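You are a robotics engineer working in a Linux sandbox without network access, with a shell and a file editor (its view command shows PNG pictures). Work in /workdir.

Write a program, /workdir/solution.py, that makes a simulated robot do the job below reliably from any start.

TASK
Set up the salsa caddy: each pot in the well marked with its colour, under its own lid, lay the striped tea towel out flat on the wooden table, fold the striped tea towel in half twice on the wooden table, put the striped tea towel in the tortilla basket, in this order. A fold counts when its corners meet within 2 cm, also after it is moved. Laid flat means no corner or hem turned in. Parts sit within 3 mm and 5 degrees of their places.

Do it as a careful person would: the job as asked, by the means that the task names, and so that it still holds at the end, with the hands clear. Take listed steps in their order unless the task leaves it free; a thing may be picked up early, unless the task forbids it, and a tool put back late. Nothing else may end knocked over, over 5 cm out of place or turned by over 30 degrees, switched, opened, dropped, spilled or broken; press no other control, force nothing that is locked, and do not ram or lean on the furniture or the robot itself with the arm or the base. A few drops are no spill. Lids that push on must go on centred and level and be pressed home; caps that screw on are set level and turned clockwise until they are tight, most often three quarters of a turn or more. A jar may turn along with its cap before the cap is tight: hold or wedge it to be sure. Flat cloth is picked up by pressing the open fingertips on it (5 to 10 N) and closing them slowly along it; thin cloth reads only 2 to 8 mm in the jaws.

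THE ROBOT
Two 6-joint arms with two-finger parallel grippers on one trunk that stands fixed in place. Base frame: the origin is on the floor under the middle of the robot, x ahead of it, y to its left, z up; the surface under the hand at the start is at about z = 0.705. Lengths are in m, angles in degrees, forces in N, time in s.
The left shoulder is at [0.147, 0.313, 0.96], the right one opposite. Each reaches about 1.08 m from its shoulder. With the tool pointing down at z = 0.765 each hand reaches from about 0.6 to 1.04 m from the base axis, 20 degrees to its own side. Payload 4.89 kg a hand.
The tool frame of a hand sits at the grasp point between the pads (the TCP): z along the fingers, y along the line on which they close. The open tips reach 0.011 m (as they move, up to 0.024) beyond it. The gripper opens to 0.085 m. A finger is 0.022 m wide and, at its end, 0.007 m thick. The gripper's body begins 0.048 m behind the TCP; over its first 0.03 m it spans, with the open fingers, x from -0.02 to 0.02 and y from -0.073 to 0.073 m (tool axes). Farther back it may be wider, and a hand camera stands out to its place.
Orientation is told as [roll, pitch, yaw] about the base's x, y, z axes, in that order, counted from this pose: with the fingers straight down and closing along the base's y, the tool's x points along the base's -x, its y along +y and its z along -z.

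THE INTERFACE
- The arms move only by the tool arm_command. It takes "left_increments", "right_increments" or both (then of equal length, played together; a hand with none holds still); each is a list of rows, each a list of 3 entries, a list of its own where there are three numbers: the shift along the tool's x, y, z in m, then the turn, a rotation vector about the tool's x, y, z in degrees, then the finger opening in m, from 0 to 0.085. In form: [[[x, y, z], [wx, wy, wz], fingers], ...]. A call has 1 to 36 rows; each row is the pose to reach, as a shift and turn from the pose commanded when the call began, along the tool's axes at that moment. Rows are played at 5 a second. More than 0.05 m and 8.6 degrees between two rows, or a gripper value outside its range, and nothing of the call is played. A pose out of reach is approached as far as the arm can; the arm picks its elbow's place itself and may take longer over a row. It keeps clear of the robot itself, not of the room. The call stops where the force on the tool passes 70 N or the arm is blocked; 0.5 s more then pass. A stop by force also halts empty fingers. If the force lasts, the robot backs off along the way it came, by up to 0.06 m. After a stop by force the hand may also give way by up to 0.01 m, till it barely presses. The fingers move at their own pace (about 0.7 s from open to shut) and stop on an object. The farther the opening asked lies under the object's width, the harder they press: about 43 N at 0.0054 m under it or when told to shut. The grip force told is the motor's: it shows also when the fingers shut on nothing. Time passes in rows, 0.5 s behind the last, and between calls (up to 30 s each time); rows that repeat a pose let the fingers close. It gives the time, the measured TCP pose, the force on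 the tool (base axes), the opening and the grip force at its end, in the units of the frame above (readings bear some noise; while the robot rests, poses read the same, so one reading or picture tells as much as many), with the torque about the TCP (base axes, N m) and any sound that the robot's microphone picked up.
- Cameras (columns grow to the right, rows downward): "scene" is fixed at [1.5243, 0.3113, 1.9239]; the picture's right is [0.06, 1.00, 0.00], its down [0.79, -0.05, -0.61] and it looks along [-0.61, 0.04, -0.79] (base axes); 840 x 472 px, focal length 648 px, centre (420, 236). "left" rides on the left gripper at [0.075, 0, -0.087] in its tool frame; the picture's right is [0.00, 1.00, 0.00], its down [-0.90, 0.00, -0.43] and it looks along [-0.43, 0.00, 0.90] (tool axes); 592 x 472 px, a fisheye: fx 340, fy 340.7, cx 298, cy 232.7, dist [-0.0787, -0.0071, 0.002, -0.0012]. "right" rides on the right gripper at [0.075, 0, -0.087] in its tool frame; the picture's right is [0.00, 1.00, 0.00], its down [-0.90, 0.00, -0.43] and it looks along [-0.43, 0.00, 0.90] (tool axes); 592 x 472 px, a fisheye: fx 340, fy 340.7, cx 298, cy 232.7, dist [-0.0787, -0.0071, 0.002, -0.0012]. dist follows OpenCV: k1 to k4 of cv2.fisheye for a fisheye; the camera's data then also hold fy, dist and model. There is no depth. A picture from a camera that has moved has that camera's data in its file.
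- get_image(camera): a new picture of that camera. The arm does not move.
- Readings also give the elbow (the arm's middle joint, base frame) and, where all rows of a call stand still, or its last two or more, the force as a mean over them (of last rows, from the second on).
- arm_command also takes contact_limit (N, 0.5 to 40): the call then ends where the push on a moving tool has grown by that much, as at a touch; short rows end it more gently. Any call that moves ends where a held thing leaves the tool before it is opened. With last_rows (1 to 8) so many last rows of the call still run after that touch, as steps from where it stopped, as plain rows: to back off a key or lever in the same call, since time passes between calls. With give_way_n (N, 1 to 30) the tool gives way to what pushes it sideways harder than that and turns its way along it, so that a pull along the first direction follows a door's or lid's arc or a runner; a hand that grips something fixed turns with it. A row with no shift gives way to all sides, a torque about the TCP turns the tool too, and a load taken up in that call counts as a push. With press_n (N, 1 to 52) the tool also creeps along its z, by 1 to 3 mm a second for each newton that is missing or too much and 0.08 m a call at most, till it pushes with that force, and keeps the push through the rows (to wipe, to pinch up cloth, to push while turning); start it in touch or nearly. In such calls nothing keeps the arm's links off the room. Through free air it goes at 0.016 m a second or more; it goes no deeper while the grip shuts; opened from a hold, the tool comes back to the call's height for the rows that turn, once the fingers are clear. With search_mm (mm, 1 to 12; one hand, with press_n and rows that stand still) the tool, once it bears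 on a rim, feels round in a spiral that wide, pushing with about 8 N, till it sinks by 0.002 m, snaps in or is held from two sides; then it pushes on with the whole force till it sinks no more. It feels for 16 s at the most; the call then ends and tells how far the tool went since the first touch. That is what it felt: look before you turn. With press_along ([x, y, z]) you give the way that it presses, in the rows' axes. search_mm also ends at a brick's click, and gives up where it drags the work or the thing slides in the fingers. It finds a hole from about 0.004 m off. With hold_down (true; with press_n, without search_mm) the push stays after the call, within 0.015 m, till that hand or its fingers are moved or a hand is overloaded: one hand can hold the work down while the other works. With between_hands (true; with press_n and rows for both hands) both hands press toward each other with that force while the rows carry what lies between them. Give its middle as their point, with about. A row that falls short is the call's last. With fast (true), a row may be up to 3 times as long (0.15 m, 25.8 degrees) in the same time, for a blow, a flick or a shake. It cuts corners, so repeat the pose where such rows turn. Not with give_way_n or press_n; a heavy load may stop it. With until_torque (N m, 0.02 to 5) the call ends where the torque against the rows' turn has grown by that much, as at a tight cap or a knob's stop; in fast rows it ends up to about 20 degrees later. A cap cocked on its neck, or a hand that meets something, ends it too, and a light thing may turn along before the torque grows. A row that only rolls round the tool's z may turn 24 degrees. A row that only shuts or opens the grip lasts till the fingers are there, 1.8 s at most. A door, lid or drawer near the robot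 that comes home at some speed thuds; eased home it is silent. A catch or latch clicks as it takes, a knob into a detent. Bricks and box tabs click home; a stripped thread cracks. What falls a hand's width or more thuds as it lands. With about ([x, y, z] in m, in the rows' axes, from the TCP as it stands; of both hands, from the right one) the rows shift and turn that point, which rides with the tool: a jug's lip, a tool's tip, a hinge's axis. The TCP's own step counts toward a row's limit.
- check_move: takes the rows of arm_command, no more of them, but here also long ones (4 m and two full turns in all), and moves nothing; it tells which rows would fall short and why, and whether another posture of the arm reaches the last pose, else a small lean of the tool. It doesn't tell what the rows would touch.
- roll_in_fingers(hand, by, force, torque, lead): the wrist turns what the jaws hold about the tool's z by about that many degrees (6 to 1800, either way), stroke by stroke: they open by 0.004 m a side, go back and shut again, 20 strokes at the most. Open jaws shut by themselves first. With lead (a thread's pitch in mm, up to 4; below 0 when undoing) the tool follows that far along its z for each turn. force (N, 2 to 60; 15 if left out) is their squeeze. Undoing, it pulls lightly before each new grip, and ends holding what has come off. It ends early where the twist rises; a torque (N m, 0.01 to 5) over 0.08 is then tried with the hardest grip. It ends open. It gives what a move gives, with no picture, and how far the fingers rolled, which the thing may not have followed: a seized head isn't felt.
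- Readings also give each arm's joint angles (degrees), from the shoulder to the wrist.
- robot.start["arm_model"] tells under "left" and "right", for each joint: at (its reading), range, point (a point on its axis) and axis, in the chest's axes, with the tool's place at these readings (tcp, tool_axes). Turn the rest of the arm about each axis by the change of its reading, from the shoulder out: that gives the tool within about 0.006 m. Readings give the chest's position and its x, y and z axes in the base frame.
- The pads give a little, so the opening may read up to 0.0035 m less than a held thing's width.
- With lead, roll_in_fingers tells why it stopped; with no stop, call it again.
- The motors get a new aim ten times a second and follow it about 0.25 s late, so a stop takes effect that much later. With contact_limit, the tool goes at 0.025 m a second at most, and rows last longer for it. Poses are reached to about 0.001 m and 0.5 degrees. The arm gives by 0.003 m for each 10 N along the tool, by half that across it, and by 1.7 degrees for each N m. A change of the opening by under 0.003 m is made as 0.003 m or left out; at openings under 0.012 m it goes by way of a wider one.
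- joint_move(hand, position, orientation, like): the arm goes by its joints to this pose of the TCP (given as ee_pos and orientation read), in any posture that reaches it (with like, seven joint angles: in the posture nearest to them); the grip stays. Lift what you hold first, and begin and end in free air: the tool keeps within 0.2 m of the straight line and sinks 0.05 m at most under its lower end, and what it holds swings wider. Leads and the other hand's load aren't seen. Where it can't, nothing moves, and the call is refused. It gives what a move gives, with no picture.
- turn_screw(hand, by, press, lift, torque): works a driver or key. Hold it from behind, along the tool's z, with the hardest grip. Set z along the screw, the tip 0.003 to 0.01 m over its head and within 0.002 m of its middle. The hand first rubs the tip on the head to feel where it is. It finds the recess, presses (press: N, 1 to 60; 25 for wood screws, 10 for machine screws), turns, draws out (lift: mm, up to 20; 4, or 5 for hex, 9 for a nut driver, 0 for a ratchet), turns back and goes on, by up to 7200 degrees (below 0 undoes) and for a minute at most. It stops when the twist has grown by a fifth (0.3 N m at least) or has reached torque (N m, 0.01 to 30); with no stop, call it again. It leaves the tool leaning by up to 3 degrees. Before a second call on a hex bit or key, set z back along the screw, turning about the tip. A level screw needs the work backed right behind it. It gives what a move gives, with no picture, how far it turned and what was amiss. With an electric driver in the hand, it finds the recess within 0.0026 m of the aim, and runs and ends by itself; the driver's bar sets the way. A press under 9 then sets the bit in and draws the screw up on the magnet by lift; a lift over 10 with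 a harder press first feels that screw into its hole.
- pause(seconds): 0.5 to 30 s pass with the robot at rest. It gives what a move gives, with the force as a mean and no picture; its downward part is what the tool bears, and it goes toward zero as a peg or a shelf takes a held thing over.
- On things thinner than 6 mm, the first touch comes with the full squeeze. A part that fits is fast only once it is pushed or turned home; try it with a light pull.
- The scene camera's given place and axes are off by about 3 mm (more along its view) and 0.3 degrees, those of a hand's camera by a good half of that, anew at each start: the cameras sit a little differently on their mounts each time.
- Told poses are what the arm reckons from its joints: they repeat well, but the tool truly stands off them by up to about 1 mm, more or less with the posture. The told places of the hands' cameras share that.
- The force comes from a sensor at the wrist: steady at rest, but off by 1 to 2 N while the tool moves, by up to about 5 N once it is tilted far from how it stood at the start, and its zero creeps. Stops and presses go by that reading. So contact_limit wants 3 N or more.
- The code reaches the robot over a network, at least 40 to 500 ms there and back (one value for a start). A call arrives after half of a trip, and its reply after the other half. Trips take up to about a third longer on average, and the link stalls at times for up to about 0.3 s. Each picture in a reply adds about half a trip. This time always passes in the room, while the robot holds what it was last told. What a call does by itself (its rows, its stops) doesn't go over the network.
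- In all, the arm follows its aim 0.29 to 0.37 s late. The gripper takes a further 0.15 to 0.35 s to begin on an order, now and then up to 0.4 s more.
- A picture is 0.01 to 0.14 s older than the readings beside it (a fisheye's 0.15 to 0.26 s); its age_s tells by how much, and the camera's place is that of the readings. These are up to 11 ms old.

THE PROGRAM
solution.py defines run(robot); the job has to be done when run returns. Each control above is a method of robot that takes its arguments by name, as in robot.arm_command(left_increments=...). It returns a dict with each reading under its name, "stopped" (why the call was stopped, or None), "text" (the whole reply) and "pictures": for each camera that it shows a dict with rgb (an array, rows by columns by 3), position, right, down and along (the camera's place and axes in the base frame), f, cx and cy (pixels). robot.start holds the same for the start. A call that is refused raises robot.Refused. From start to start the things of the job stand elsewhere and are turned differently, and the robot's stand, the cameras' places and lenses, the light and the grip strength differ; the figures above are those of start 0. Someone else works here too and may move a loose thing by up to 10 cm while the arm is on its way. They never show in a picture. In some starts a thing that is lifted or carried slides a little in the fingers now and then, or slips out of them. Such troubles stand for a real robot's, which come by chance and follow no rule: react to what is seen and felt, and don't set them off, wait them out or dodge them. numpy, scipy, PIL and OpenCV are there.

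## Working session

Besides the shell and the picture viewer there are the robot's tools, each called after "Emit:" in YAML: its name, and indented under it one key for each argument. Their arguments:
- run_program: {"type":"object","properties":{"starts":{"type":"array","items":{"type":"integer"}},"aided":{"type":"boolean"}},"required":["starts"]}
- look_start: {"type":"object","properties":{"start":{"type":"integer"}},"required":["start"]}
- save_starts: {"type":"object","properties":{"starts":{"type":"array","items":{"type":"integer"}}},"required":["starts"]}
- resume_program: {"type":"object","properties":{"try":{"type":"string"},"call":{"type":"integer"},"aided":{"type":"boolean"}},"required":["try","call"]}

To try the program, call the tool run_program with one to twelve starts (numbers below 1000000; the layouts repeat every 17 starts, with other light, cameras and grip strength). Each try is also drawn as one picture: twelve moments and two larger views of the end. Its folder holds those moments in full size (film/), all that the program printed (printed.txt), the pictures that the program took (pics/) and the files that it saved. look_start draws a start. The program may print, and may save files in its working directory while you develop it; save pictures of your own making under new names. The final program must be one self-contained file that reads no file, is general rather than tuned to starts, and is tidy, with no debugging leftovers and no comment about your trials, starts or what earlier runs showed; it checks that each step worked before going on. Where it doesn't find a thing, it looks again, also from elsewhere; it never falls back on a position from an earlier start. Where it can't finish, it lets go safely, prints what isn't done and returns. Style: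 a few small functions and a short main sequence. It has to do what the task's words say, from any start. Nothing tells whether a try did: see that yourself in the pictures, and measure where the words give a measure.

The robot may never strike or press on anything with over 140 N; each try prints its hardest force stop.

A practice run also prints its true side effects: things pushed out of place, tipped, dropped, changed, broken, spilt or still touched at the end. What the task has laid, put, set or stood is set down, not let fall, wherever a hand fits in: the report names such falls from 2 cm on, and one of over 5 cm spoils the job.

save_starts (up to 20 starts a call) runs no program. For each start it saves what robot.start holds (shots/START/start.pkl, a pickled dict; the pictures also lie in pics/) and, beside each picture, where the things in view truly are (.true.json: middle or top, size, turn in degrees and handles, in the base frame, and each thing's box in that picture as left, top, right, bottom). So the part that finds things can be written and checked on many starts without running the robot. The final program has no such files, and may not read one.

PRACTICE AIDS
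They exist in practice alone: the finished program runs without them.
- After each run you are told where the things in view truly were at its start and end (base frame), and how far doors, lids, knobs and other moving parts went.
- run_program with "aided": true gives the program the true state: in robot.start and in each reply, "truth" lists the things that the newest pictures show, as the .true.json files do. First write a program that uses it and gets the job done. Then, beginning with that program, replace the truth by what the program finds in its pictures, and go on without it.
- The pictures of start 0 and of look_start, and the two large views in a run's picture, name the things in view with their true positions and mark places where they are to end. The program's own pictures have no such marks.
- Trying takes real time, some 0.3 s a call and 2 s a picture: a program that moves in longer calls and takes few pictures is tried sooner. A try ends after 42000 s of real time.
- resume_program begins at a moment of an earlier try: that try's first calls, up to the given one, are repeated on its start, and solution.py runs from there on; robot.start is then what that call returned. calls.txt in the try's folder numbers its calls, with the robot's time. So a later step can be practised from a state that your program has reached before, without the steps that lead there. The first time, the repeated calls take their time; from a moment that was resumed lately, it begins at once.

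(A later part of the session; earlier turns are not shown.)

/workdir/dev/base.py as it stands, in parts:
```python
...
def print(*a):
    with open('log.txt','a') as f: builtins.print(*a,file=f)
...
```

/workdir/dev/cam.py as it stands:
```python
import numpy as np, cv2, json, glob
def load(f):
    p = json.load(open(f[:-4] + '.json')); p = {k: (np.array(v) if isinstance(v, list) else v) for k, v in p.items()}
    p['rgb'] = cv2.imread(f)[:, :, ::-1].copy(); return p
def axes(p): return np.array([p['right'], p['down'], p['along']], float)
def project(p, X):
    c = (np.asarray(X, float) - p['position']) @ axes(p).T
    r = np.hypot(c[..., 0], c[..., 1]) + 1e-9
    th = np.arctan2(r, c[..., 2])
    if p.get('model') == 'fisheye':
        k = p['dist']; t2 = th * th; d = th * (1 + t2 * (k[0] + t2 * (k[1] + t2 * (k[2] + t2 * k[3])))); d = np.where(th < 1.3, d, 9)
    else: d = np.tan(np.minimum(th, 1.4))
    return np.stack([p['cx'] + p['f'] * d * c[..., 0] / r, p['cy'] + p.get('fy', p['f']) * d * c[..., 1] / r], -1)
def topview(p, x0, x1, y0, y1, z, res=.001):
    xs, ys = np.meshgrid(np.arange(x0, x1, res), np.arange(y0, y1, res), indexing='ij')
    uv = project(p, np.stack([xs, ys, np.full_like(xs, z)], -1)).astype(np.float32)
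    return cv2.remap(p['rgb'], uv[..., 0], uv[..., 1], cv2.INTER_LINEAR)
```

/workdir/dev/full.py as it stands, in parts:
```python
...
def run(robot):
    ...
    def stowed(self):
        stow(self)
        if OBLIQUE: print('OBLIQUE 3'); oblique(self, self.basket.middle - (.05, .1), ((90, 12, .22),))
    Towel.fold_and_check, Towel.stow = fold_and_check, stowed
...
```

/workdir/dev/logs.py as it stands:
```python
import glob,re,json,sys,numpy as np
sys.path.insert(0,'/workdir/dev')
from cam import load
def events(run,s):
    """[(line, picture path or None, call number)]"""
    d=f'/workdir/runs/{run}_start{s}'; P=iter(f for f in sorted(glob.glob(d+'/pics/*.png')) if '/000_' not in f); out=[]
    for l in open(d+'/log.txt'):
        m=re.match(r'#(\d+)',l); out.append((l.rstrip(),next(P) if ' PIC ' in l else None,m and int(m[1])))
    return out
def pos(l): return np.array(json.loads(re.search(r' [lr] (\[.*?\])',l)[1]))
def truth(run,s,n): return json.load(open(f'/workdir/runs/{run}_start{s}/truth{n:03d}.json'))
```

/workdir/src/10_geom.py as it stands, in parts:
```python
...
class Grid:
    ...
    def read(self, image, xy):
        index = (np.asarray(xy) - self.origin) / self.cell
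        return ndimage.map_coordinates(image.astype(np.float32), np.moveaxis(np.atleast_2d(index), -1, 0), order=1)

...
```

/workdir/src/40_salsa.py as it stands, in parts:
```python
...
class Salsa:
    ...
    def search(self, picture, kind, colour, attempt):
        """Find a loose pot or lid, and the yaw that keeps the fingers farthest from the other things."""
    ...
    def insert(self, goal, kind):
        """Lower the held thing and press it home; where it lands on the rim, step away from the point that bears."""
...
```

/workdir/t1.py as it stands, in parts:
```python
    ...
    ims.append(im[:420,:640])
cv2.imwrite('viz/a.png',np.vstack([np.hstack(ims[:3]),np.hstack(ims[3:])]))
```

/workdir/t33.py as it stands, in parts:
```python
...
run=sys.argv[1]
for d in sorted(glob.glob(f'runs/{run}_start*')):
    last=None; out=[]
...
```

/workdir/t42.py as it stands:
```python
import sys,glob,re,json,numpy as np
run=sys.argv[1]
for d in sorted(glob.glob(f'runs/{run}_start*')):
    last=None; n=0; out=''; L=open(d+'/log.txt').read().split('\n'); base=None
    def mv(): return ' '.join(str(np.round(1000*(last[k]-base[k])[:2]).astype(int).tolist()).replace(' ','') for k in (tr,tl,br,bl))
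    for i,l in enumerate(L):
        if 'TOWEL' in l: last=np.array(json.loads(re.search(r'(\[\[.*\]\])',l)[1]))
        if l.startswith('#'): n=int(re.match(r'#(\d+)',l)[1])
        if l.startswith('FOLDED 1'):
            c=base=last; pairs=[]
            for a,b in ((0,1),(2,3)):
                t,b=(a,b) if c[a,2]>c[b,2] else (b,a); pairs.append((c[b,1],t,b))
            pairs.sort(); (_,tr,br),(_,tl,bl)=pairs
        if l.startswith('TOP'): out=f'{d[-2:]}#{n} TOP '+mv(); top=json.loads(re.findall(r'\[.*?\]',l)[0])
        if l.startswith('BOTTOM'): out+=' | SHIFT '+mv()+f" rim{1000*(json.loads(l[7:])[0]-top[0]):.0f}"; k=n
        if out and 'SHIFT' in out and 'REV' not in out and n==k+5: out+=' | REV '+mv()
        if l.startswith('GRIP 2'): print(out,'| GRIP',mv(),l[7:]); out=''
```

```bash
cd /workdir; python3 t37.py 075; echo; python3 t42.py 075; diff <(sed -n '/def bare_hem/,/def fold_and_check/p' dev/old60d.py) <(sed -n '/def bare_hem/,/def fold_and_check/p' src/60_towel.py)
```

```text
74#110 F1 [0,3][1,1] top028 g025,019 F2#140 [2,-27] [0,-23] [-2,1] h36 [.162,.224].96 stow009,009
74#412 F1 [-20,13][0,-17]
75#81 F1 [-6,1][-4,0] top028 g028,048 F2#111 [-6,2] [-5,-1] [-9,6] h28 [.164,.224].97 stow028,028 F3#122 [-8,2] [-9,0] [-7,4] h3 [.163,.221].97[.002,-.001]
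75#205 F1 [1,-3][-2,-7] top028 g028,037 F2#235 [-4,-5] [-3,-11] [-6,3] h29 [.166,.224].96 stow032,021 F3#246 [-8,-5] [-8,-10] [-2,1] h36 [.164,.221].96[.008,-.003]
76#89 F1 [-1,1][1,2] top049 F2#105 [1,-1] [-4,279] [-3,281] h34 [.223,.318].92 top049 g016,041 F2#135 [-60,129] [-55,147] [52,-27] h32 [.226,.245].78
76#206 F1 [1,6][-2,8] top027 g027,041 F2#236 [-12,-1] [-13,-2] [-10,-3] h37 [.164,.226].96 stow032,019 F3#247 [-14,-1] [-15,-2] [-7,-7] h31 [.167,.222].97[.009,.006]
76#373 F1 [1,3][-2,4] top027 g027,041 F2#403 [0,-7] [1,-8] [-6,-2] h34 [.166,.22].97 stow008,008 F3#414 [-8,-7] [1,-6] [38,-20] h45 [.174,.234].77[-.023,-.009]
77#292 F1 [-24,-19][0,-6] top028 g016,044 F2#322 [-7,44] [-13,17] [-10,7] h63 [.156,.202].76
78#133 F1 [-2,3][0,4] top029 g029,049 F2#163 [-1,-7] [-1,-7] [4,-5] h3 [.16,.22].97 stow02,02 F3#174 [-2,-5] [-3,-4] [33,-9] h4 [.103,.222].87[.02,.006]
78#273 F1 [-2,9][3,6] top029 g023,032 F2#303 [-2,-8] [-2,-10] [5,-11] h33 [.161,.222].96 stow02,02 F3#314 [-3,-8] [-4,-7] [35,-12] h31 [.106,.227].83[.02,.003]
78#427 F1 [-2,3][3,2] top029
79#92 F1 [0,-1][1,-1] top029 g024,04 F2#121 [-7,-15] [-22,-21] [-14,-24] h72 [.155,.161].78
80#175 F1 [0,-4][1,-1] top029 g029,023 F2#205 [2,-7] [-1,-10] [4,-8] h35 [.158,.22].95 stow035,032 F3#216 [-1,-5] [13,-5] [27,-12] h4 [.154,.222].92[.013,.001]
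80#354 F1 [-1,7][9,-10] top023 g02,041 F2#384 [69,-50] [44,-75] [71,-64] h82 [.155,.158].73
81#128 F1 [-2,-3][1,-2] top028 g025,053 F2#158 [-2,-4] [0,-7] [-6,11] h3 [.165,.226].95 stow039,039 F3#169 [-3,-1] [-2,-4] [14,9] h31 [.15,.22].96[.007,-.002]
81#358 F1 [6,9][-4,3] top028 g025,056 F2#388 [-1,-7] [-1,-7] [6,-7] h34 [.163,.222].97 stow003,851 stow003,851 stow003,851 F3#420 [-1,-7] [-2,-7] [10,-9] h33 [.0,.0]nan[-.976,-.231]
82#73 F1 [-1,1][-1,4] top028 g028,04 F2#103 [2,-2] [-4,-21] [-6,-19] h26 [.168,.24].93 stow04,04 F3#114 [-3,1] [-3,-16] [0,-18] h27 [.164,.236].95[-.004,.006]
83#87 F1 [-1,-4][-3,-4] top028 g028,037 F2#117 [-1,-2] [-1,-6] [-5,4] h22 [.163,.223].98 stow028,025 F3#128 [-2,-2] [-3,-5] [-2,5] h26 [.163,.221].98[.001,-.002]
83#218 F1 [-1,8][-1,4] top028 g028,04 F2#248 [2,-6] [-1,-7] [-3,-5] h35 [.161,.221].95 stow043,037 F3#259 [-4,-4] [-3,-7] [14,-23] h4 [.161,.227].93[-.004,-.001]
83#427 F1 [2,-5][-1,-7] top028 g028,047 F2#457 [8,-13] [9,-16] [21,-10] h31 [.163,.222].97 stow012,009 F3#468 [-6,-7] [-12,-7] [39,6] h51 [.183,.219].8[-.029,-.011]
84#149 F1 [-1,4][1,5] top024 g029,043 F2#179 [-1,-4] [2,-3] [-2,0] h22 [.161,.224].98 stow,852 stow,852 stow,852 F3#211 [-1,-4] [8,-1] [5,1] h2 [.048,.026].89[-.17,.185]
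84#429 F1 [1,23][-24,-24]
85#219 F1 [-2,4][0,4] top029 g019,051 F2#249 [0,-3] [-3,-4] [-4,-1] h23 [.159,.223].98 stow032,032 F3#260 [-1,-2] [-4,-4] [7,-1] h33 [.161,.22].97[.002,.001]
85#408 F1 [-1,6][0,6] top029 g019,038 F2#438 [1,-5] [-3,-3] [-5,-1] h24 [.16,.224].97 stow032,032 F3#449 [-2,-5] [-2,-4] [15,-8] h32 [.161,.22].97[.002,.002]
74#118 TOP [-10,16] [-8,-17] [-5,7] [-4,-5] | SHIFT [-9,27] [-10,-26] [-5,7] [-4,-5] rim1 | REV [-7,24] [-7,-26] [-3,4] [-1,-2] | GRIP [-5,34] [-8,-43] [-5,20] [-5,-23] 0.0025 0.0019
75#89 TOP [-10,15] [-11,-20] [-3,6] [-3,-6] | SHIFT [-10,27] [-10,-31] [-3,6] [-3,-6] rim-7 | REV [-7,15] [-3,-15] [0,1] [0,-1] | GRIP [-3,28] [-2,-35] [0,20] [-1,-24] 0.0028 0.0048
75#213 TOP [-9,15] [-10,-18] [-3,6] [-3,-5] | SHIFT [-10,24] [-10,-30] [-3,6] [-3,-5] rim3 | REV [-9,27] [-6,-28] [-1,4] [-1,-3] | GRIP [-5,38] [-4,-42] [0,22] [0,-22] 0.0028 0.0037
76#113 TOP [-11,31] [-9,-27] [-11,31] [-8,-27] | SHIFT [-1,39] [0,-34] [-1,37] [1,-34] rim14 | REV [15,19] [6,-31] [16,17] [7,-32] | GRIP [16,42] [25,-25] [17,34] [24,-26] 0.0016 0.0041
76#214 TOP [-8,17] [-9,-17] [-5,7] [-3,-5] | SHIFT [-10,29] [-9,-28] [-4,7] [-2,-6] rim-1 | REV [-8,23] [-8,-28] [-2,2] [-1,-2] | GRIP [-5,40] [-6,-38] [-1,25] [-1,-20] 0.0027 0.0041
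76#381 TOP [-10,17] [-9,-17] [-4,7] [-2,-7] | SHIFT [-10,29] [-10,-26] [-4,7] [-2,-8] rim2 | REV [-7,24] [-8,-27] [-1,2] [-2,-7] | GRIP [-4,39] [-5,-39] [1,22] [0,-23] 0.0027 0.0041
77#300 TOP [-3,7] [-2,-3] [-6,6] [-7,-17] | SHIFT [-3,7] [-1,-3] [-8,11] [-10,-27] rim-2 | REV [0,1] [-1,-1] [-4,5] [-9,-29] | GRIP [1,19] [0,-18] [1,21] [-7,-43] 0.0016 0.0044
78#141 TOP [-8,16] [-9,-17] [-4,7] [-2,-4] | SHIFT [-9,28] [-9,-27] [-4,7] [-2,-4] rim2 | REV [-3,19] [-7,-30] [-1,3] [-1,-3] | GRIP [-2,33] [-5,-44] [-2,24] [1,-19] 0.0029 0.0049
78#281 TOP [-6,14] [-9,-16] [-3,6] [-2,-4] | SHIFT [-5,24] [-11,-27] [-2,6] [-2,-4] rim1 | REV [0,25] [-8,-29] [-1,3] [0,-2] | GRIP [2,36] [-5,-42] [0,22] [2,-18] 0.0023 0.0032
79#100 TOP [-7,15] [-9,-17] [-4,7] [-3,-5] | SHIFT [-8,25] [-10,-27] [-3,7] [-3,-5] rim2 | REV [-1,17] [-9,-25] [2,-1] [-2,-4] | GRIP [-6,38] [-6,-36] [-4,22] [0,-21] 0.0024 0.004
80#183 TOP [-6,13] [-11,-20] [-3,6] [-2,-4] | SHIFT [-5,23] [-12,-29] [-2,6] [-2,-4] rim3 | REV [-1,26] [-9,-31] [0,1] [0,-3] | GRIP [4,33] [-6,-42] [3,17] [1,-24] 0.0029 0.0023
80#362 TOP [-1,4] [-9,-16] [-9,15] [-4,-5] | SHIFT [-1,5] [-9,-29] [-9,24] [-4,-5] rim-2 | REV [0,2] [-7,-27] [-7,24] [-2,-2] | GRIP [0,20] [-7,-45] [-6,36] [-1,-21] 0.002 0.0041
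81#136 TOP [-11,17] [-10,-17] [-4,6] [-4,-6] | SHIFT [-12,26] [-8,-28] [-4,6] [-4,-6] rim0 | REV [-11,24] [-6,-25] [-2,4] [-2,-3] | GRIP [-9,37] [-4,-40] [-3,21] [-1,-23] 0.0025 0.0053
81#366 TOP [-8,12] [-11,-19] [-5,8] [-5,-7] | SHIFT [-7,23] [-11,-29] [-5,8] [-5,-7] rim1 | REV [-5,19] [-10,-30] [-2,4] [-4,-5] | GRIP [-3,32] [-11,-44] [-2,20] [-6,-23] 0.0025 0.0056
82#81 TOP [-9,15] [-14,-19] [-4,6] [-2,-2] | SHIFT [-8,25] [-15,-30] [-4,6] [-1,-2] rim3 | REV [-4,24] [-14,-31] [-1,1] [-1,0] | GRIP [9,35] [-11,-47] [7,23] [1,-23] 0.0028 0.004
83#95 TOP [-13,19] [-13,-17] [-11,14] [-12,-10] | SHIFT [-13,28] [-13,-29] [-11,14] [-12,-10] rim-3 | REV [-12,26] [-9,-21] [-10,10] [-7,-2] | GRIP [-7,37] [-6,-36] [-6,25] [-7,-22] 0.0028 0.0037
83#226 TOP [-8,14] [-14,-20] [-4,7] [-6,-9] | SHIFT [-5,23] [-14,-31] [-3,6] [-5,-10] rim2 | REV [0,17] [-12,-28] [1,0] [-3,-6] | GRIP [2,28] [-7,-42] [1,19] [0,-26] 0.0028 0.004
83#435 TOP [-9,16] [-9,-17] [-2,5] [-3,-5] | SHIFT [-10,26] [-9,-27] [-2,5] [-3,-5] rim0 | REV [-9,29] [-6,-27] [-2,4] [-1,-4] | GRIP [-7,44] [-4,-44] [0,22] [-1,-24] 0.0028 0.0047
84#157 TOP [-7,13] [-12,-19] [-4,7] [-10,-14] | SHIFT [-7,23] [-13,-28] [-3,4] [-8,-16] rim1 | REV [1,7] [-13,-38] [5,-9] [-7,-16] | GRIP [3,23] [-12,-56] [3,12] [-5,-36] 0.0029 0.0043
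85#227 TOP [-8,16] [-8,-17] [-4,6] [-2,-4] | SHIFT [-7,26] [-10,-28] [-3,6] [-1,-4] rim1 | REV [-2,20] [-10,-30] [1,2] [-1,-4] | GRIP [-2,39] [-5,-43] [-2,24] [2,-21] 0.0019 0.0051
85#416 TOP [-9,17] [-8,-15] [-4,6] [-2,-4] | SHIFT [-7,25] [-9,-26] [-3,6] [-1,-4] rim3 | REV [-2,23] [-7,-29] [1,3] [1,-2] | GRIP [-3,39] [-4,-47] [-1,22] [3,-20] 0.0019 0.0038
2,4c2,4
<         """A pinch takes only the upper of two hems. So draw the upper one back from the middle and smooth it out again;
<         gives the places on the lower one and on the first fold at which to lift the towel."""
<         arms, (hem, spine), white = self.arms, cloth.halving_line((0, 0.014)), cloth.white_side()
---
>         """A pinch mostly takes only the upper of two hems. Then draw that one back from the middle and smooth it out again.
>         Gives the places on the lower one and on the first fold at which to lift the towel."""
>         arms, (hem, spine), white = self.arms, cloth.halving_line((0, 0.013)), cloth.white_side()
18c18,21
<         arms.move({'right': [arms.above('right', 0.008), To(at(hem + 0.046 * way, TOUCH + 0.012))]}, step=0.005)
---
>         if arms.opening('right') > 0.004:
>             self.holding = {'right'}
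>             return hem + 0.02 * way, spine
>         arms.move({'right': [arms.above('right', 0.008), To(at(hem + 0.047 * way, TOUCH + 0.012))]}, step=0.005)
21c24
<         arms.move({'right': [To(at(hem + 0.048 * way, TOUCH + rise)) for rise in (0.012, 0.005)]}, step=0.005)
---
>         arms.move({'right': [To(at(hem + 0.049 * way, TOUCH + rise)) for rise in (0.012, 0.005)]}, step=0.005)
25c28
<         return hem, spine
---
>         return hem + 0.0015 * way, spine
32,37d34
< 
<         def hands(*poses):
<             return {hand: [To(at(xy + side * half * ray(angle), TOUCH + rise), angle, None,
<                               chain([0, tilt, 0], max(side, 0) * fold.lean * at(ray(angle + 90), 0)))
<                            for xy, rise, angle, tilt in poses] for hand, side in SIDE.items()}
< 
40c37
<             spots = hands((middle + shift * ray(start), 0, start, 0))
---
>             spots = at_both_ends(fold, half, (middle + shift * ray(start), 0, start, 0))
47,51c44,50
<         y = self.y if fold is FOLDS[0] else np.clip(self.basket.middle[1], self.y - 0.1, self.y + 0.1)
<         high, back, rest = fold.before[1] / 2 + 0.035, np.array([max(self.edge - 0.05, 0.3), self.y]), self.edge + fold.rest
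<         self.carry(hands(*[(middle + (back - middle) * share, high, start + (90 - start) * share, 0) for share in np.linspace(0, 1, 5)],
<                          (back, 0.07, 90, 0)), 0.025)
<         self.carry(hands(((self.edge + 0.03, self.y), 0.03, 90, 0), ((rest - 0.025, y), 0.025, 90, fold.tilt), ((rest, y), 0.008, 90, fold.tilt)), 0.02)
---
>         half = np.linalg.norm((arms.position('left') - arms.position('right'))[:2]) / 2
>         high, rest = fold.before[1] / 2 + 0.035, np.add((self.edge, self.y), fold.rest)
>         back = np.array([max(self.edge - 0.05, 0.3), rest[1]])
>         aloft = [(middle + (back - middle) * share, high, start + (90 - start) * share, 0) for share in np.linspace(0, 1, 5)]
>         self.carry(at_both_ends(fold, half - 0.0015, *aloft, (back, 0.07, 90, 0)), 0.025)
>         self.carry(at_both_ends(fold, half - 0.0005, ((self.edge + 0.03, rest[1]), 0.03, 90, 0),
>                                 (rest - (0.025, 0), 0.025, 90, fold.tilt), (rest, 0.008, 90, fold.tilt)), 0.02)
53,73c52
<         arms.move(hands(((rest + fold.leave[0], y), fold.leave[1], 90, fold.tilt)), step=0.012)
<         self.rise()
< 
<     def stow(self, cloth):
<         """Take the last fold by its faces, lift it over the basket's rim and draw the rest of the towel in behind it."""
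<         arms, box, basket = self.arms, cloth.box(), self.basket
<         spine, way = cloth.halving_line()[1], ray(box.angle)
<         self.carry({'left': [To(at(spine, TOUCH + rise), box.angle + 90, 0.05) for rise in (0.1, 0.03)]})
<         arms.move({'left': [To(at(spine, TOUCH + 0.008))]}, step=0.005, contact_limit=6)
<         arms.move({'left': [To(at(spine - 0.016 * share * way, TOUCH + 0.008), opening=0.05 * (1 - share)) for share in (0.25, 0.5, 0.75, 1)]})
<         if not self.holds('left'):
<             self.let_go(['left'])
<             return False
<         self.holding, ahead = {'left'}, ray(basket.angle)
< 
<         def over(distance, rise, lean):
<             position = at(basket.middle + distance * ahead, TOUCH + rise)
<             return To(position, basket.angle + 90, None, max(lean, np.linalg.norm(lean_to_reach('left', position))) * at(ray(basket.angle - 90), 0))
<         self.carry({'left': [over(-0.16, 0.085, 0), over(-0.07, 0.09, 0), over(0.005, 0.05, 15)]}, 0.02)
<         self.carry({'left': [over(0.035, 0.03, 25), over(0.048, 0.022, 27)]}, 0.015)
<         arms.move({'left': [To(opening=0.02)]})
---
>         arms.move(at_both_ends(fold, half, (rest + (fold.leave[0], 0), fold.leave[1], 90, fold.tilt)), step=0.012)
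75c54
<         return True
---
>         self.crest = rest, half
```

```bash
cd /workdir; cat > t46.py <<'E'
import sys,glob; sys.path.insert(0,'dev')
from logs import *
import cv2
run=sys.argv[1]; which=int(sys.argv[2]); ims=[]
for d in sorted(glob.glob(f'runs/{run}_start*')):
    s=d.split('start')[1]; E=events(run,s)
    for i,(l,p,n) in enumerate(E):
        if l==('OBLIQUE' if which<2 else 'OBLIQUE 3'):
            ps=[(p,n) for l,p,n in E[i:] if p][:2]; p,n=ps[which%2]
            im=cv2.imread(p)[60:400,60:540].copy(); cv2.putText(im,f'{s}#{n}',(2,14),0,.5,(0,0,255)); ims.append(im)
ims+=[0*ims[0]]*(-len(ims)%3); cv2.imwrite('viz/a.png',np.vstack([np.hstack(ims[i:i+3]) for i in range(0,len(ims),3)]))
E
python3 t46.py 080 0; cp viz/a.png viz/b.png; python3 t46.py 080 1
```

```text
(no output)
```

View /workdir/viz/b.png

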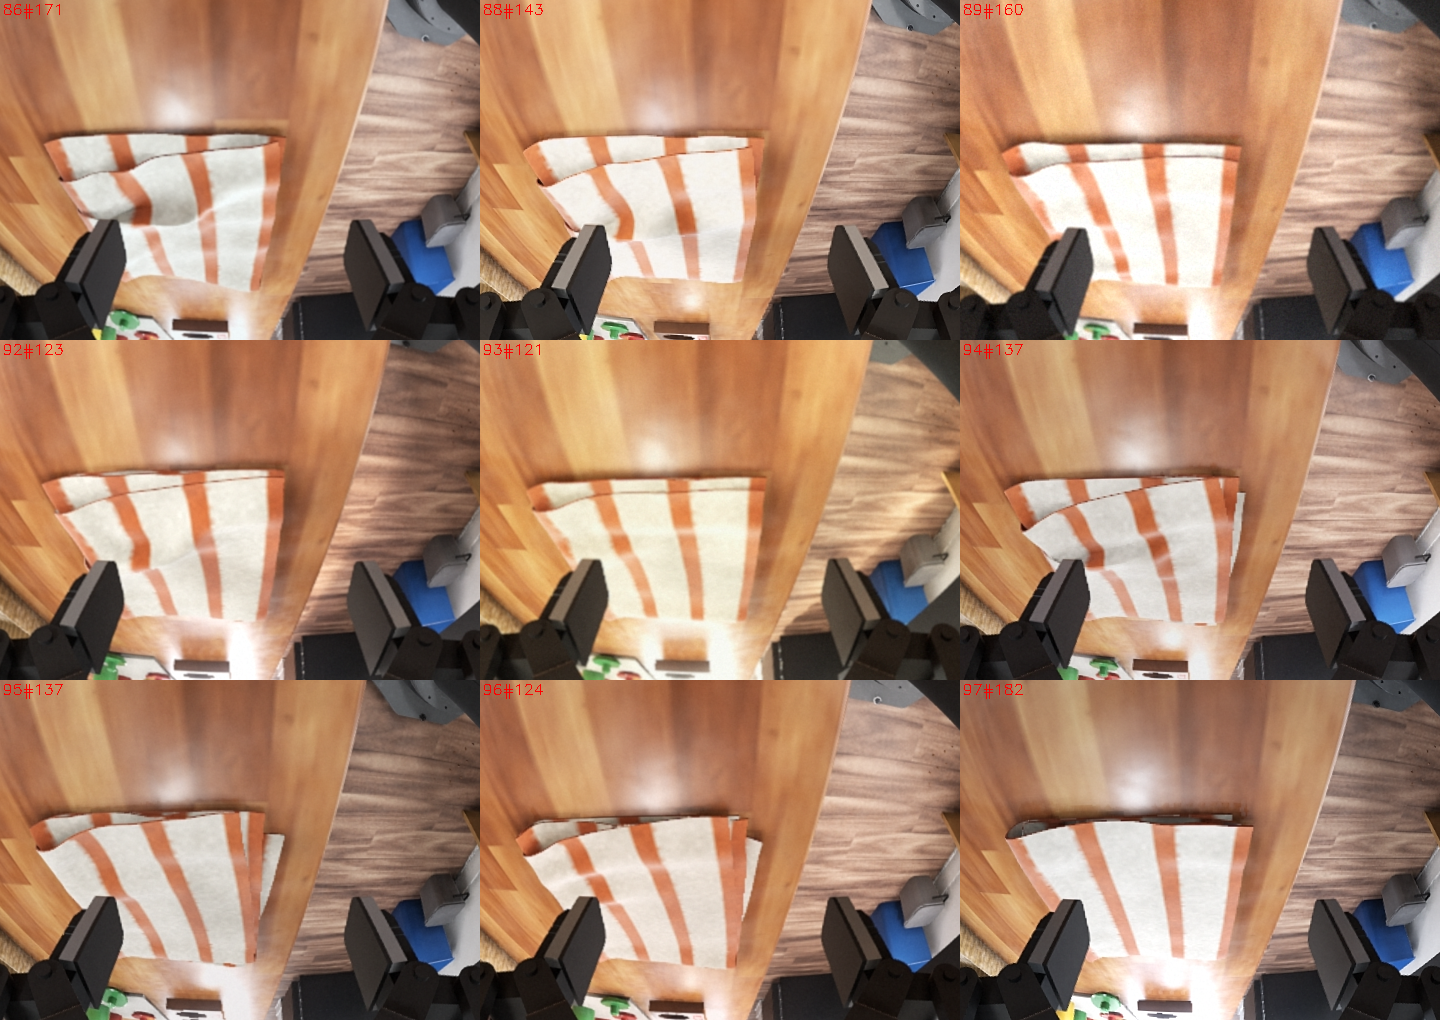

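View /workdir/viz/a.png

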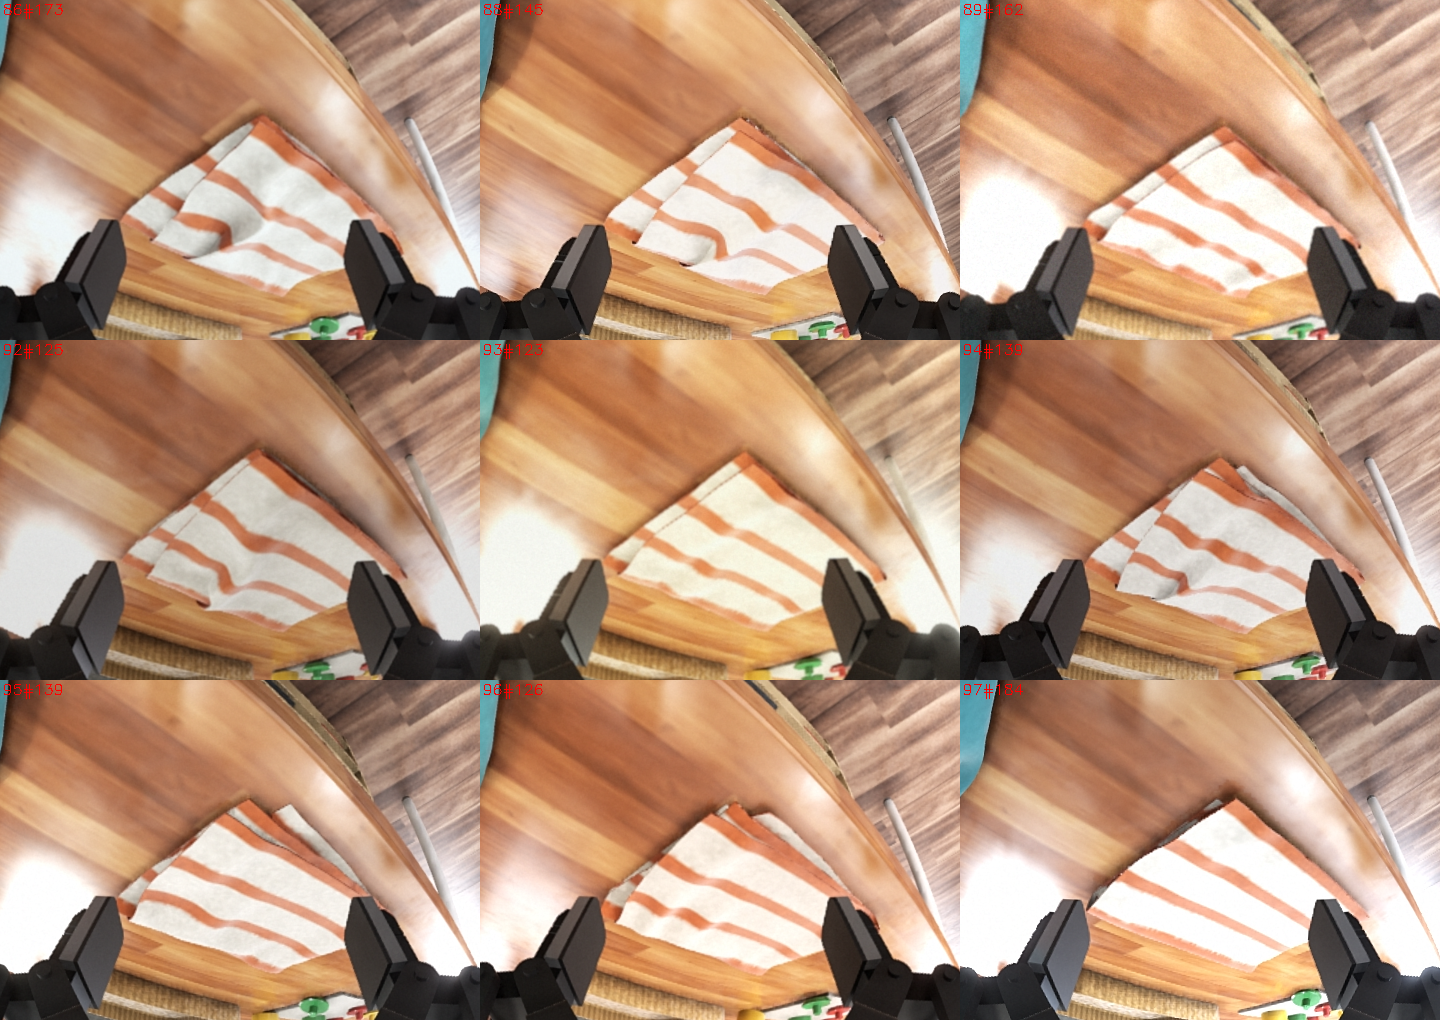

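```bash
cd /workdir; for s in 93 95 96; do echo == $s; awk '/^TOP/{f=1} f&&/^FOLDED 2/{print; exit} f' runs/080_start$s/log.txt | grep -vE "STEP|PIC" | sed -E 's/ t=[0-9]+\/[0-9]+//; s/open [0-9.]+ //' | tail -32 | cut -c1-200; done
```

```text
== 93
   TOWEL [[0.387,0.011,0.71],[0.382,0.031,0.706],[0.37,0.288,0.708],[0.378,0.323,0.706]] top 0.735
#106 l [0.5836,0.1698,0.7294] o=[0.1,12.0,1.2] F=[1.5,0.2,6.3] w=0.0484 g=1.4 {'press_n': 6} 
#106 r [0.3848,0.1657,0.7296] o=[0.0,0.3,0.6] F=[-0.3,0.1,4.9] w=0.0402 g=0.1 {'press_n': 6} 
#107 l [0.5847,0.1698,0.7325] o=[-0.2,11.9,1.3] F=[1.1,2.0,4.9] w=0.0129 g=2.3 {'press_n': 6} 
#107 r [0.3851,0.1663,0.731] o=[0.0,0.1,0.8] F=[-0.7,-0.1,5.8] w=0.0117 g=0.0 {'press_n': 6} 
   TOWEL [[0.388,0.023,0.71],[0.384,0.04,0.707],[0.371,0.275,0.709],[0.381,0.312,0.706]] top 0.743
#108 l [0.5836,0.1695,0.7334] o=[-0.2,11.9,1.3] F=[1.3,0.8,0.3] w=0.0047 g=7.3  
#108 r [0.3848,0.1653,0.7312] o=[0.1,0.0,0.8] F=[-0.5,0.9,0.5] w=0.0027 g=6.5  
   TOWEL [[0.386,0.026,0.71],[0.383,0.042,0.706],[0.37,0.273,0.709],[0.379,0.308,0.706]] top 0.743
#109 l [0.5839,0.1695,0.7635] o=[0.0,12.2,1.3] F=[0.6,0.3,-0.4] w=0.0047 g=7.3  
#109 r [0.3847,0.1655,0.7619] o=[0.1,0.0,0.8] F=[0.3,0.4,0.0] w=0.0027 g=6.1  
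   TOWEL [[0.387,0.03,0.711],[0.384,0.047,0.706],[0.37,0.268,0.709],[0.38,0.302,0.706]] top 0.768
GRIP 2 0.0027 0.0047
#111 l [0.2996,0.2381,0.8011] o=[0.2,11.8,89.8] F=[2.5,-0.4,-0.7] w=0.0043 g=6.4  
#111 r [0.3001,0.0408,0.8007] o=[0.1,0.0,89.9] F=[0.1,0.2,0.3] w=0.0027 g=6.3  
   TOWEL [[0.295,0.038,0.635],[0.3,0.049,0.637],[0.288,0.046,0.636],[0.287,0.037,0.633]] top 0.792
#112 l [0.5277,0.2391,0.7381] o=[12.2,11.8,92.1] F=[1.4,0.6,-1.1] w=0.0047 g=7.5  
#112 r [0.528,0.0404,0.7375] o=[12.1,-0.3,89.9] F=[0.8,0.6,0.7] w=0.0027 g=6.7  
   TOWEL [[0.383,0.038,0.707],[0.381,0.045,0.706],[0.379,0.042,0.712],[0.379,0.035,0.709]] top 0.732
#113 l [0.5277,0.2392,0.7381] o=[12.6,11.6,92.2] F=[0.9,0.4,-1.5] w=0.0195 g=0.0  
#113 r [0.5281,0.0403,0.7375] o=[12.3,0.1,89.9] F=[0.5,0.3,0.9] w=0.0195 g=0.0  
   TOWEL [[0.383,0.038,0.707],[0.382,0.045,0.706],[0.379,0.042,0.712],[0.379,0.035,0.709]] top 0.727
#114 l [0.5357,0.2394,0.7789] o=[12.6,11.6,92.2] F=[1.5,0.5,-1.7] w=0.0195 g=0.1  
#114 r [0.5355,0.0403,0.7778] o=[12.3,0.1,89.9] F=[0.5,0.0,0.1] w=0.0195 g=0.2  
   TOWEL [[0.383,0.038,0.707],[0.382,0.045,0.706],[0.38,0.042,0.712],[0.379,0.035,0.709]] top 0.722
#115 l [0.5362,0.2394,0.8682] o=[12.5,11.5,92.2] F=[1.1,0.4,-1.1] w=0.0195 g=0.1  
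#115 r [0.5362,0.0401,0.8678] o=[12.2,0.1,89.9] F=[1.2,0.4,0.1] w=0.0195 g=0.1  
#116 l [0.5136,0.169,1.159] o=[0.1,0.4,-0.1] F=[2.3,0.4,-0.6] w=0.085 g=0.0  
#116 r [0.459,-0.2504,1.0793] o=[0.2,0.1,0.2] F=[-0.2,0.8,0.6] w=0.085 g=0.1  
#118 l [0.4776,0.1447,1.0045] o=[0.2,0.5,0.0] F=[1.9,0.3,-0.2] w=0.085 g=0.0  
#118 r [0.459,-0.2501,1.0791] o=[0.1,0.2,0.3] F=[0.0,1.0,0.5] w=0.085 g=0.0  
FOLDED 2 [0.158, 0.222] 0.99
== 95
#121 r [0.5258,0.1185,0.7283] o=[-0.2,0.0,1.2] F=[-0.9,-0.4,2.5] w=0.0408 g=0.4 {'contact_limit': 4} stopped in row 10 (right hand): the force on the tool changed by as much as was asked; the commande
#122 l [0.7274,0.1236,0.7288] o=[0.0,11.7,0.4] F=[0.2,0.0,6.6] w=0.0485 g=1.2 {'press_n': 6} 
#122 r [0.5258,0.1184,0.7282] o=[-0.1,-0.1,1.1] F=[-1.3,-0.4,4.6] w=0.0408 g=0.2 {'press_n': 6} 
#123 l [0.7279,0.1234,0.7323] o=[-0.1,11.3,0.5] F=[-0.1,0.8,7.5] w=0.0113 g=0.1 {'press_n': 6} 
#123 r [0.5258,0.1191,0.7301] o=[0.0,-0.1,1.2] F=[-0.1,1.2,6.1] w=0.012 g=0.6 {'press_n': 6} 
   TOWEL [[0.533,-0.024,0.707],[0.532,-0.001,0.709],[0.52,0.238,0.708],[0.528,0.264,0.706]] top 0.736
#124 l [0.7273,0.123,0.7324] o=[0.1,11.7,0.5] F=[-0.5,0.8,2.9] w=0.0036 g=26.7  
#124 r [0.5254,0.1186,0.7303] o=[-0.4,0.0,1.2] F=[-0.6,0.6,0.8] w=0.0024 g=26.4  
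   TOWEL [[0.53,-0.021,0.707],[0.53,0.001,0.709],[0.517,0.234,0.708],[0.523,0.259,0.706]] top 0.737
#125 l [0.7268,0.123,0.7615] o=[0.2,11.8,0.5] F=[-0.1,0.1,-0.5] w=0.0036 g=26.9  
#125 r [0.5255,0.1186,0.76] o=[-0.4,0.0,1.2] F=[-0.3,0.9,0.3] w=0.0024 g=26.6  
   TOWEL [[0.532,-0.016,0.707],[0.531,0.006,0.709],[0.518,0.229,0.708],[0.525,0.255,0.706]] top 0.762
GRIP 2 0.0024 0.0036
#127 l [0.4341,0.1888,0.8023] o=[0.7,12.0,90.2] F=[-0.8,0.3,0.3] w=0.0036 g=27.1  
#127 r [0.434,-0.0096,0.801] o=[0.1,0.0,89.9] F=[-0.4,0.5,0.2] w=0.0024 g=26.8  
   TOWEL [[0.446,-0.008,0.635],[0.446,0.015,0.622],[0.432,-0.013,0.654],[0.442,-0.009,0.635]] top 0.796
#128 l [0.6733,0.19,0.7383] o=[12.6,11.8,92.5] F=[-1.2,0.1,1.1] w=0.0041 g=27.0  
#128 r [0.6731,-0.0104,0.7374] o=[11.8,0.1,89.9] F=[-1.1,0.6,0.9] w=0.0024 g=26.7  
   TOWEL [[0.528,-0.008,0.706],[0.513,0.01,0.706],[0.539,-0.014,0.711],[0.527,-0.01,0.708]] top 0.736
#129 l [0.6732,0.1899,0.7383] o=[13.0,11.5,92.6] F=[-0.2,0.0,0.5] w=0.0199 g=0.2  
#129 r [0.6734,-0.0108,0.7375] o=[12.2,-0.1,89.9] F=[-1.5,0.0,0.7] w=0.0204 g=0.0  
   TOWEL [[0.528,-0.008,0.706],[0.513,0.01,0.706],[0.541,-0.014,0.711],[0.527,-0.01,0.708]] top 0.729
#130 l [0.6815,0.1904,0.7777] o=[13.0,11.5,92.6] F=[-0.6,0.5,0.0] w=0.0199 g=0.1  
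#130 r [0.6813,-0.0114,0.778] o=[12.2,-0.1,89.9] F=[-1.3,0.6,0.1] w=0.0204 g=0.0  
   TOWEL [[0.528,-0.008,0.706],[0.513,0.01,0.706],[0.542,-0.014,0.711],[0.527,-0.01,0.708]] top 0.725
#131 l [0.6826,0.1907,0.8681] o=[12.9,11.5,92.6] F=[-0.3,0.4,-0.3] w=0.0199 g=0.1  
#131 r [0.6817,-0.0106,0.8676] o=[12.2,-0.1,89.9] F=[-0.8,0.7,-0.1] w=0.0204 g=0.1  
#132 l [0.6621,0.1196,1.1592] o=[0.1,0.5,0.0] F=[-0.1,0.3,0.0] w=0.0852 g=0.1  
#132 r [0.6043,-0.2996,1.0793] o=[-0.1,0.1,0.1] F=[-0.8,0.6,0.1] w=0.0847 g=0.1  
#134 l [0.6176,0.098,1.0051] o=[-0.1,0.3,0.1] F=[0.0,0.3,0.5] w=0.0852 g=0.1  
#134 r [0.6043,-0.2996,1.0792] o=[-0.1,0.1,0.2] F=[-0.7,0.5,-0.1] w=0.0847 g=0.1  
FOLDED 2 [0.169, 0.226] 0.92
== 96
   TOWEL [[0.434,0.012,0.708],[0.427,0.033,0.706],[0.413,0.3,0.709],[0.429,0.323,0.706]] top 0.728
#109 l [0.6336,0.1726,0.7288] o=[0.1,11.7,0.7] F=[-0.4,-0.3,7.4] w=0.0492 g=1.5 {'press_n': 6} 
#109 r [0.434,0.1695,0.7296] o=[0.1,0.1,0.9] F=[-0.4,-0.3,4.4] w=0.0403 g=0.4 {'press_n': 6} 
#110 l [0.6344,0.1729,0.7318] o=[0.1,12.0,0.7] F=[1.3,-1.5,5.5] w=0.0112 g=0.0 {'press_n': 6} 
#110 r [0.4339,0.1699,0.7314] o=[0.1,-0.1,0.9] F=[1.1,1.4,5.3] w=0.0125 g=1.3 {'press_n': 6} 
   TOWEL [[0.434,0.021,0.707],[0.431,0.036,0.707],[0.415,0.289,0.708],[0.43,0.311,0.706]] top 0.736
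#111 l [0.6332,0.173,0.7319] o=[0.1,11.8,0.7] F=[1.1,-0.4,-0.7] w=0.0036 g=19.5  
#111 r [0.4333,0.169,0.7315] o=[-0.4,-0.1,0.9] F=[-0.2,0.0,1.7] w=0.0023 g=19.2  
   TOWEL [[0.433,0.024,0.707],[0.431,0.039,0.707],[0.411,0.282,0.708],[0.427,0.307,0.706]] top 0.736
#112 l [0.633,0.1731,0.7611] o=[0.1,11.8,0.7] F=[1.0,-0.1,-1.6] w=0.0036 g=19.4  
#112 r [0.4335,0.169,0.7616] o=[-0.2,0.3,0.9] F=[0.0,0.6,-1.2] w=0.0023 g=19.8  
   TOWEL [[0.431,0.033,0.707],[0.429,0.047,0.707],[0.411,0.279,0.71],[0.427,0.304,0.706]] top 0.764
GRIP 2 0.0023 0.0036
#114 l [0.3362,0.2391,0.7996] o=[-0.2,11.5,90.0] F=[0.1,0.1,-0.3] w=0.0036 g=19.6  
#114 r [0.3367,0.043,0.8004] o=[0.3,0.3,89.8] F=[0.3,0.8,-0.8] w=0.0023 g=20.0  
   TOWEL [[0.348,0.035,0.632],[0.343,0.058,0.622],[0.332,0.033,0.652],[0.332,0.037,0.634]] top 0.792
#115 l [0.576,0.2416,0.738] o=[12.1,11.6,92.4] F=[-0.2,0.5,0.4] w=0.0036 g=19.6  
#115 r [0.5766,0.0417,0.7373] o=[12.1,0.3,90.1] F=[-0.3,1.0,-0.2] w=0.0023 g=19.8  
   TOWEL [[0.434,0.035,0.706],[0.418,0.053,0.711],[0.44,0.03,0.711],[0.428,0.037,0.706]] top 0.73
#116 l [0.5759,0.2417,0.738] o=[12.1,11.6,92.4] F=[0.4,0.2,-0.6] w=0.0195 g=0.0  
#116 r [0.5765,0.0417,0.7373] o=[12.1,0.3,90.1] F=[-0.1,0.8,-0.8] w=0.0205 g=0.1  
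   TOWEL [[0.433,0.035,0.706],[0.418,0.054,0.711],[0.439,0.03,0.712],[0.428,0.037,0.707]] top 0.728
#117 l [0.5844,0.2414,0.7778] o=[12.0,11.6,92.4] F=[0.0,0.1,-1.0] w=0.0195 g=0.1  
#117 r [0.5844,0.0412,0.778] o=[12.0,0.3,90.1] F=[0.1,0.9,-0.8] w=0.0205 g=0.1  
   TOWEL [[0.433,0.035,0.706],[0.418,0.054,0.711],[0.44,0.03,0.712],[0.428,0.037,0.707]] top 0.725
#118 l [0.5837,0.2417,0.8677] o=[12.0,11.6,92.4] F=[0.3,-0.7,-1.3] w=0.0195 g=0.1  
#118 r [0.5849,0.0415,0.8678] o=[12.0,0.3,90.1] F=[-0.6,0.7,-0.3] w=0.0205 g=0.0  
#119 l [0.5602,0.1701,1.158] o=[0.4,0.0,0.0] F=[0.2,-0.6,-1.4] w=0.0851 g=0.0  
#119 r [0.5079,-0.2477,1.0795] o=[0.1,0.2,-0.2] F=[0.1,0.9,-0.3] w=0.0851 g=0.0  
#121 l [0.5225,0.143,1.0053] o=[-0.1,-0.2,0.2] F=[0.8,-0.5,-0.2] w=0.0851 g=0.1  
#121 r [0.5078,-0.2472,1.0796] o=[0.0,0.3,-0.1] F=[0.1,0.5,-0.3] w=0.0851 g=0.1  
FOLDED 2 [0.168, 0.227] 0.93
```

```bash
cd /workdir; cat > t47.py <<'E'
import sys,glob,re,json,numpy as np
def pos(l): return np.array(json.loads(re.search(r' [lr] (\[.*?\])',l)[1]))
f=lambda v:str(np.round(1000*np.array(v)).astype(int).tolist()).replace(' ','')
for run in sys.argv[1:]:
  for d in sorted(glob.glob(f'runs/{run}_start*')):
    L=open(d+'/log.txt').read().split('\n'); P={}; out=''; stage=0
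    for i,l in enumerate(L):
        if 'TOWEL' in l: last=np.array(json.loads(re.search(r'(\[\[.*\]\])',l)[1])); top=float(l.split()[-1])
        if l.startswith('#'):
            n=int(re.match(r'#(\d+)',l)[1])
            if ' PIC' not in l: P[l.split()[2]]=pos(l); 
            if ' PIC' not in l and l.split()[2]=='l': wl=re.search(r'w=(\S+) g=(\S+)',l).groups()
        if l.startswith('FOLDED 1'):
            c=base=last; pairs=[]
            for a,b in ((0,1),(2,3)):
                t,b=(a,b) if c[a,2]>c[b,2] else (b,a); pairs.append((c[b,1],t,b))
            pairs.sort(); (_,tr,br),(_,tl,bl)=pairs
        if l.startswith('GRIP 2'):
            r=P['r']; ax=(P['l']-r)[:2]; span=np.linalg.norm(ax); ax/=span; R=np.array([ax,[-ax[1],ax[0]]]); q=(last[:,:2]-r[:2])@R.T; b=(base[:,:2]-r[:2])@R.T
            out=f"{d[-2:]}#{n} {l[7:].replace('0.00','')} g{wl[1]} mid A{f((b[br,1]+b[bl,1])/2)} B{f((b[tr,1]+b[tl,1])/2)} | A{f(q[br])}{f(q[bl])} B{f(q[tr])}{f(q[tl])}"; stage=1; k=None
        elif stage==1 and 'TOWEL' in l and last[:,2].min()<.69:
            z=last[:,2]-P['r'][2]+.166; y=last[:,1]-P['r'][1]; x=last[:,0]-P['r'][0]; o=[tr,br,bl,tl]
            print(out,'| hang z',f(z[o]),'y',f(y[o]),'x',f(x[o])); stage=0
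E
python3 t47.py 075 080
```

```text
74#130 25 19 g20.3 mid A1 B3 | A[-2,-138][-2,137] B[-2,-121][-4,118] | hang z [-4,-1,0,3] y [22,-13,-10,13] x [7,7,-11,-16]
75#101 28 48 g6.3 mid A2 B2 | A[6,-136][7,136] B[-3,-127][2,125] | hang z [2,-2,1,-1] y [6,4,2,15] x [17,4,0,-10]
75#225 28 37 g29.0 mid A0 B-5 | A[6,-137][3,137] B[1,-124][-3,110] | hang z [2,-2,1,1] y [12,1,-4,29] x [13,4,4,-2]
76#125 16 41 g9.6 mid A16 B18 | A[-17,-108][8,145] B[-18,-98][10,148] | hang z [37,-73,-66,-6] y [-2,138,130,13] x [-15,1,-25,-3]
76#226 27 41 g28.6 mid A-2 B5 | A[-2,-135][1,135] B[-5,-114][-6,125] | hang z [14,0,0,11] y [11,5,7,11] x [-2,-6,-15,-14]
76#393 27 41 g28.9 mid A-1 B2 | A[1,-136][3,133] B[-3,-116][-4,121] | hang z [6,-1,5,0] y [19,11,15,22] x [-2,-10,-22,-20]
77#312 16 44 g8.7 mid A14 B1 | A[27,-115][-3,120] B[3,-136][4,139] | hang z [-48,-44,-71,-48] y [126,124,132,122] x [62,86,14,56]
78#153 29 49 g14.2 mid A-2 B1 | A[3,-136][6,136] B[1,-124][-1,115] | hang z [-1,-2,0,2] y [13,1,2,16] x [6,4,0,-9]
78#293 23 32 g44.9 mid A-2 B5 | A[4,-138][6,137] B[4,-115][2,119] | hang z [3,-1,0,5] y [17,2,3,10] x [6,3,0,-21]
80#195 29 23 g4.1 mid A3 B1 | A[8,-136][1,136] B[8,-124][-5,117] | hang z [0,0,1,5] y [28,3,-1,10] x [-2,3,-13,-17]
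80#374 2 41 g23.8 mid A-3 B-4 | A[0,-126][2,135] B[5,-135][6,101] | hang z [-73,-63,-75,-52] y [106,95,106,105] x [-5,-17,-26,-58]
81#148 25 53 g4.9 mid A1 B-1 | A[0,-135][2,136] B[-8,-122][0,117] | hang z [0,-2,0,0] y [7,1,-2,19] x [18,4,-2,-2]
81#378 25 56 g7.5 mid A2 B8 | A[-3,-135][0,137] B[2,-114][-9,119] | hang z [6,-1,-1,8] y [20,-2,-1,2] x [6,-8,-9,-22]
82#93 28 4 g23.1 mid A1 B4 | A[16,-133][4,136] B[17,-120][-8,115] | hang z [1,3,0,2] y [23,19,3,8] x [4,-7,-10,-12]
83#107 28 37 g27.6 mid A-2 B-6 | A[4,-136][0,134] B[2,-128][-1,116] | hang z [1,0,0,3] y [6,3,-1,10] x [5,-4,-5,-7]
83#238 28 4 g27.4 mid A3 B9 | A[3,-135][2,134] B[3,-118][-6,122] | hang z [7,0,2,-1] y [10,2,4,12] x [19,8,-12,-9]
83#447 28 47 g4.9 mid A0 B-6 | A[3,-136][2,133] B[-2,-119][-2,106] | hang z [-11,0,0,18] y [35,3,-3,5] x [25,-6,-8,-6]
84#169 29 43 g18.7 mid A9 B13 | A[4,-136][7,129] B[4,-121][1,115] | hang z [3,-2,2,2] y [10,3,4,12] x [8,6,-5,0]
85#239 19 51 g5.3 mid A0 B4 | A[6,-134][6,137] B[4,-115][-1,119] | hang z [3,0,-1,2] y [14,4,6,10] x [2,1,-2,-8]
85#428 19 38 g25.4 mid A-1 B5 | A[5,-137][5,136] B[2,-114][-2,116] | hang z [7,0,0,2] y [19,2,6,9] x [1,-1,-8,-9]
86#159 29 41 g34.4 mid A4 B10 | A[4,-134][3,136] B[-2,-118][-9,115] | hang z [0,-1,-2,2] y [14,4,0,13] x [7,7,-7,-12]
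88#131 27 36 g37.3 mid A2 B4 | A[-7,-136][-5,136] B[-7,-117][-11,115] | hang z [5,-3,-2,1] y [19,-6,-5,13] x [0,-6,-15,-10]
89#148 27 32 g41.0 mid A2 B5 | A[-1,-138][-3,136] B[-3,-113][-2,117] | hang z [1,-2,-2,3] y [2,-7,-6,7] x [9,7,-9,-14]
92#111 29 41 g14.4 mid A6 B5 | A[-7,-117][-2,135] B[-6,-134][-4,125] | hang z [0,3,1,0] y [-7,10,-4,7] x [1,3,-4,-6]
93#109 27 47 g7.3 mid A3 B4 | A[0,-136][-2,137] B[-3,-118][-13,103] | hang z [2,0,-2,1] y [8,-3,-4,5] x [0,-5,-13,-12]
94#125 29 47 g7.5 mid A5 B3 | A[1,-135][0,137] B[1,-124][-9,110] | hang z [-7,-1,-2,11] y [17,-2,-1,-1] x [1,-1,-2,-5]
94#290 29 36 g37.3 mid A1 B8 | A[0,-137][0,137] B[2,-117][-3,119] | hang z [-2,-2,-1,0] y [17,-3,-1,16] x [7,1,0,-3]
95#125 24 36 g26.9 mid A4 B3 | A[4,-135][2,136] B[3,-113][-5,111] | hang z [-13,0,0,19] y [25,2,1,-3] x [12,12,8,-2]
96#112 23 36 g19.4 mid A3 B4 | A[-5,-136][-4,135] B[-7,-122][-20,110] | hang z [-12,-2,0,18] y [15,-8,-6,-10] x [6,11,-5,-5]
97#170 47 43 g26.1 mid A0 B2 | A[-13,-141][-9,142] B[-13,-142][-12,144] | hang z [5,1,9,-1] y [-14,-19,-17,-20] x [1,-3,-13,-14]
```

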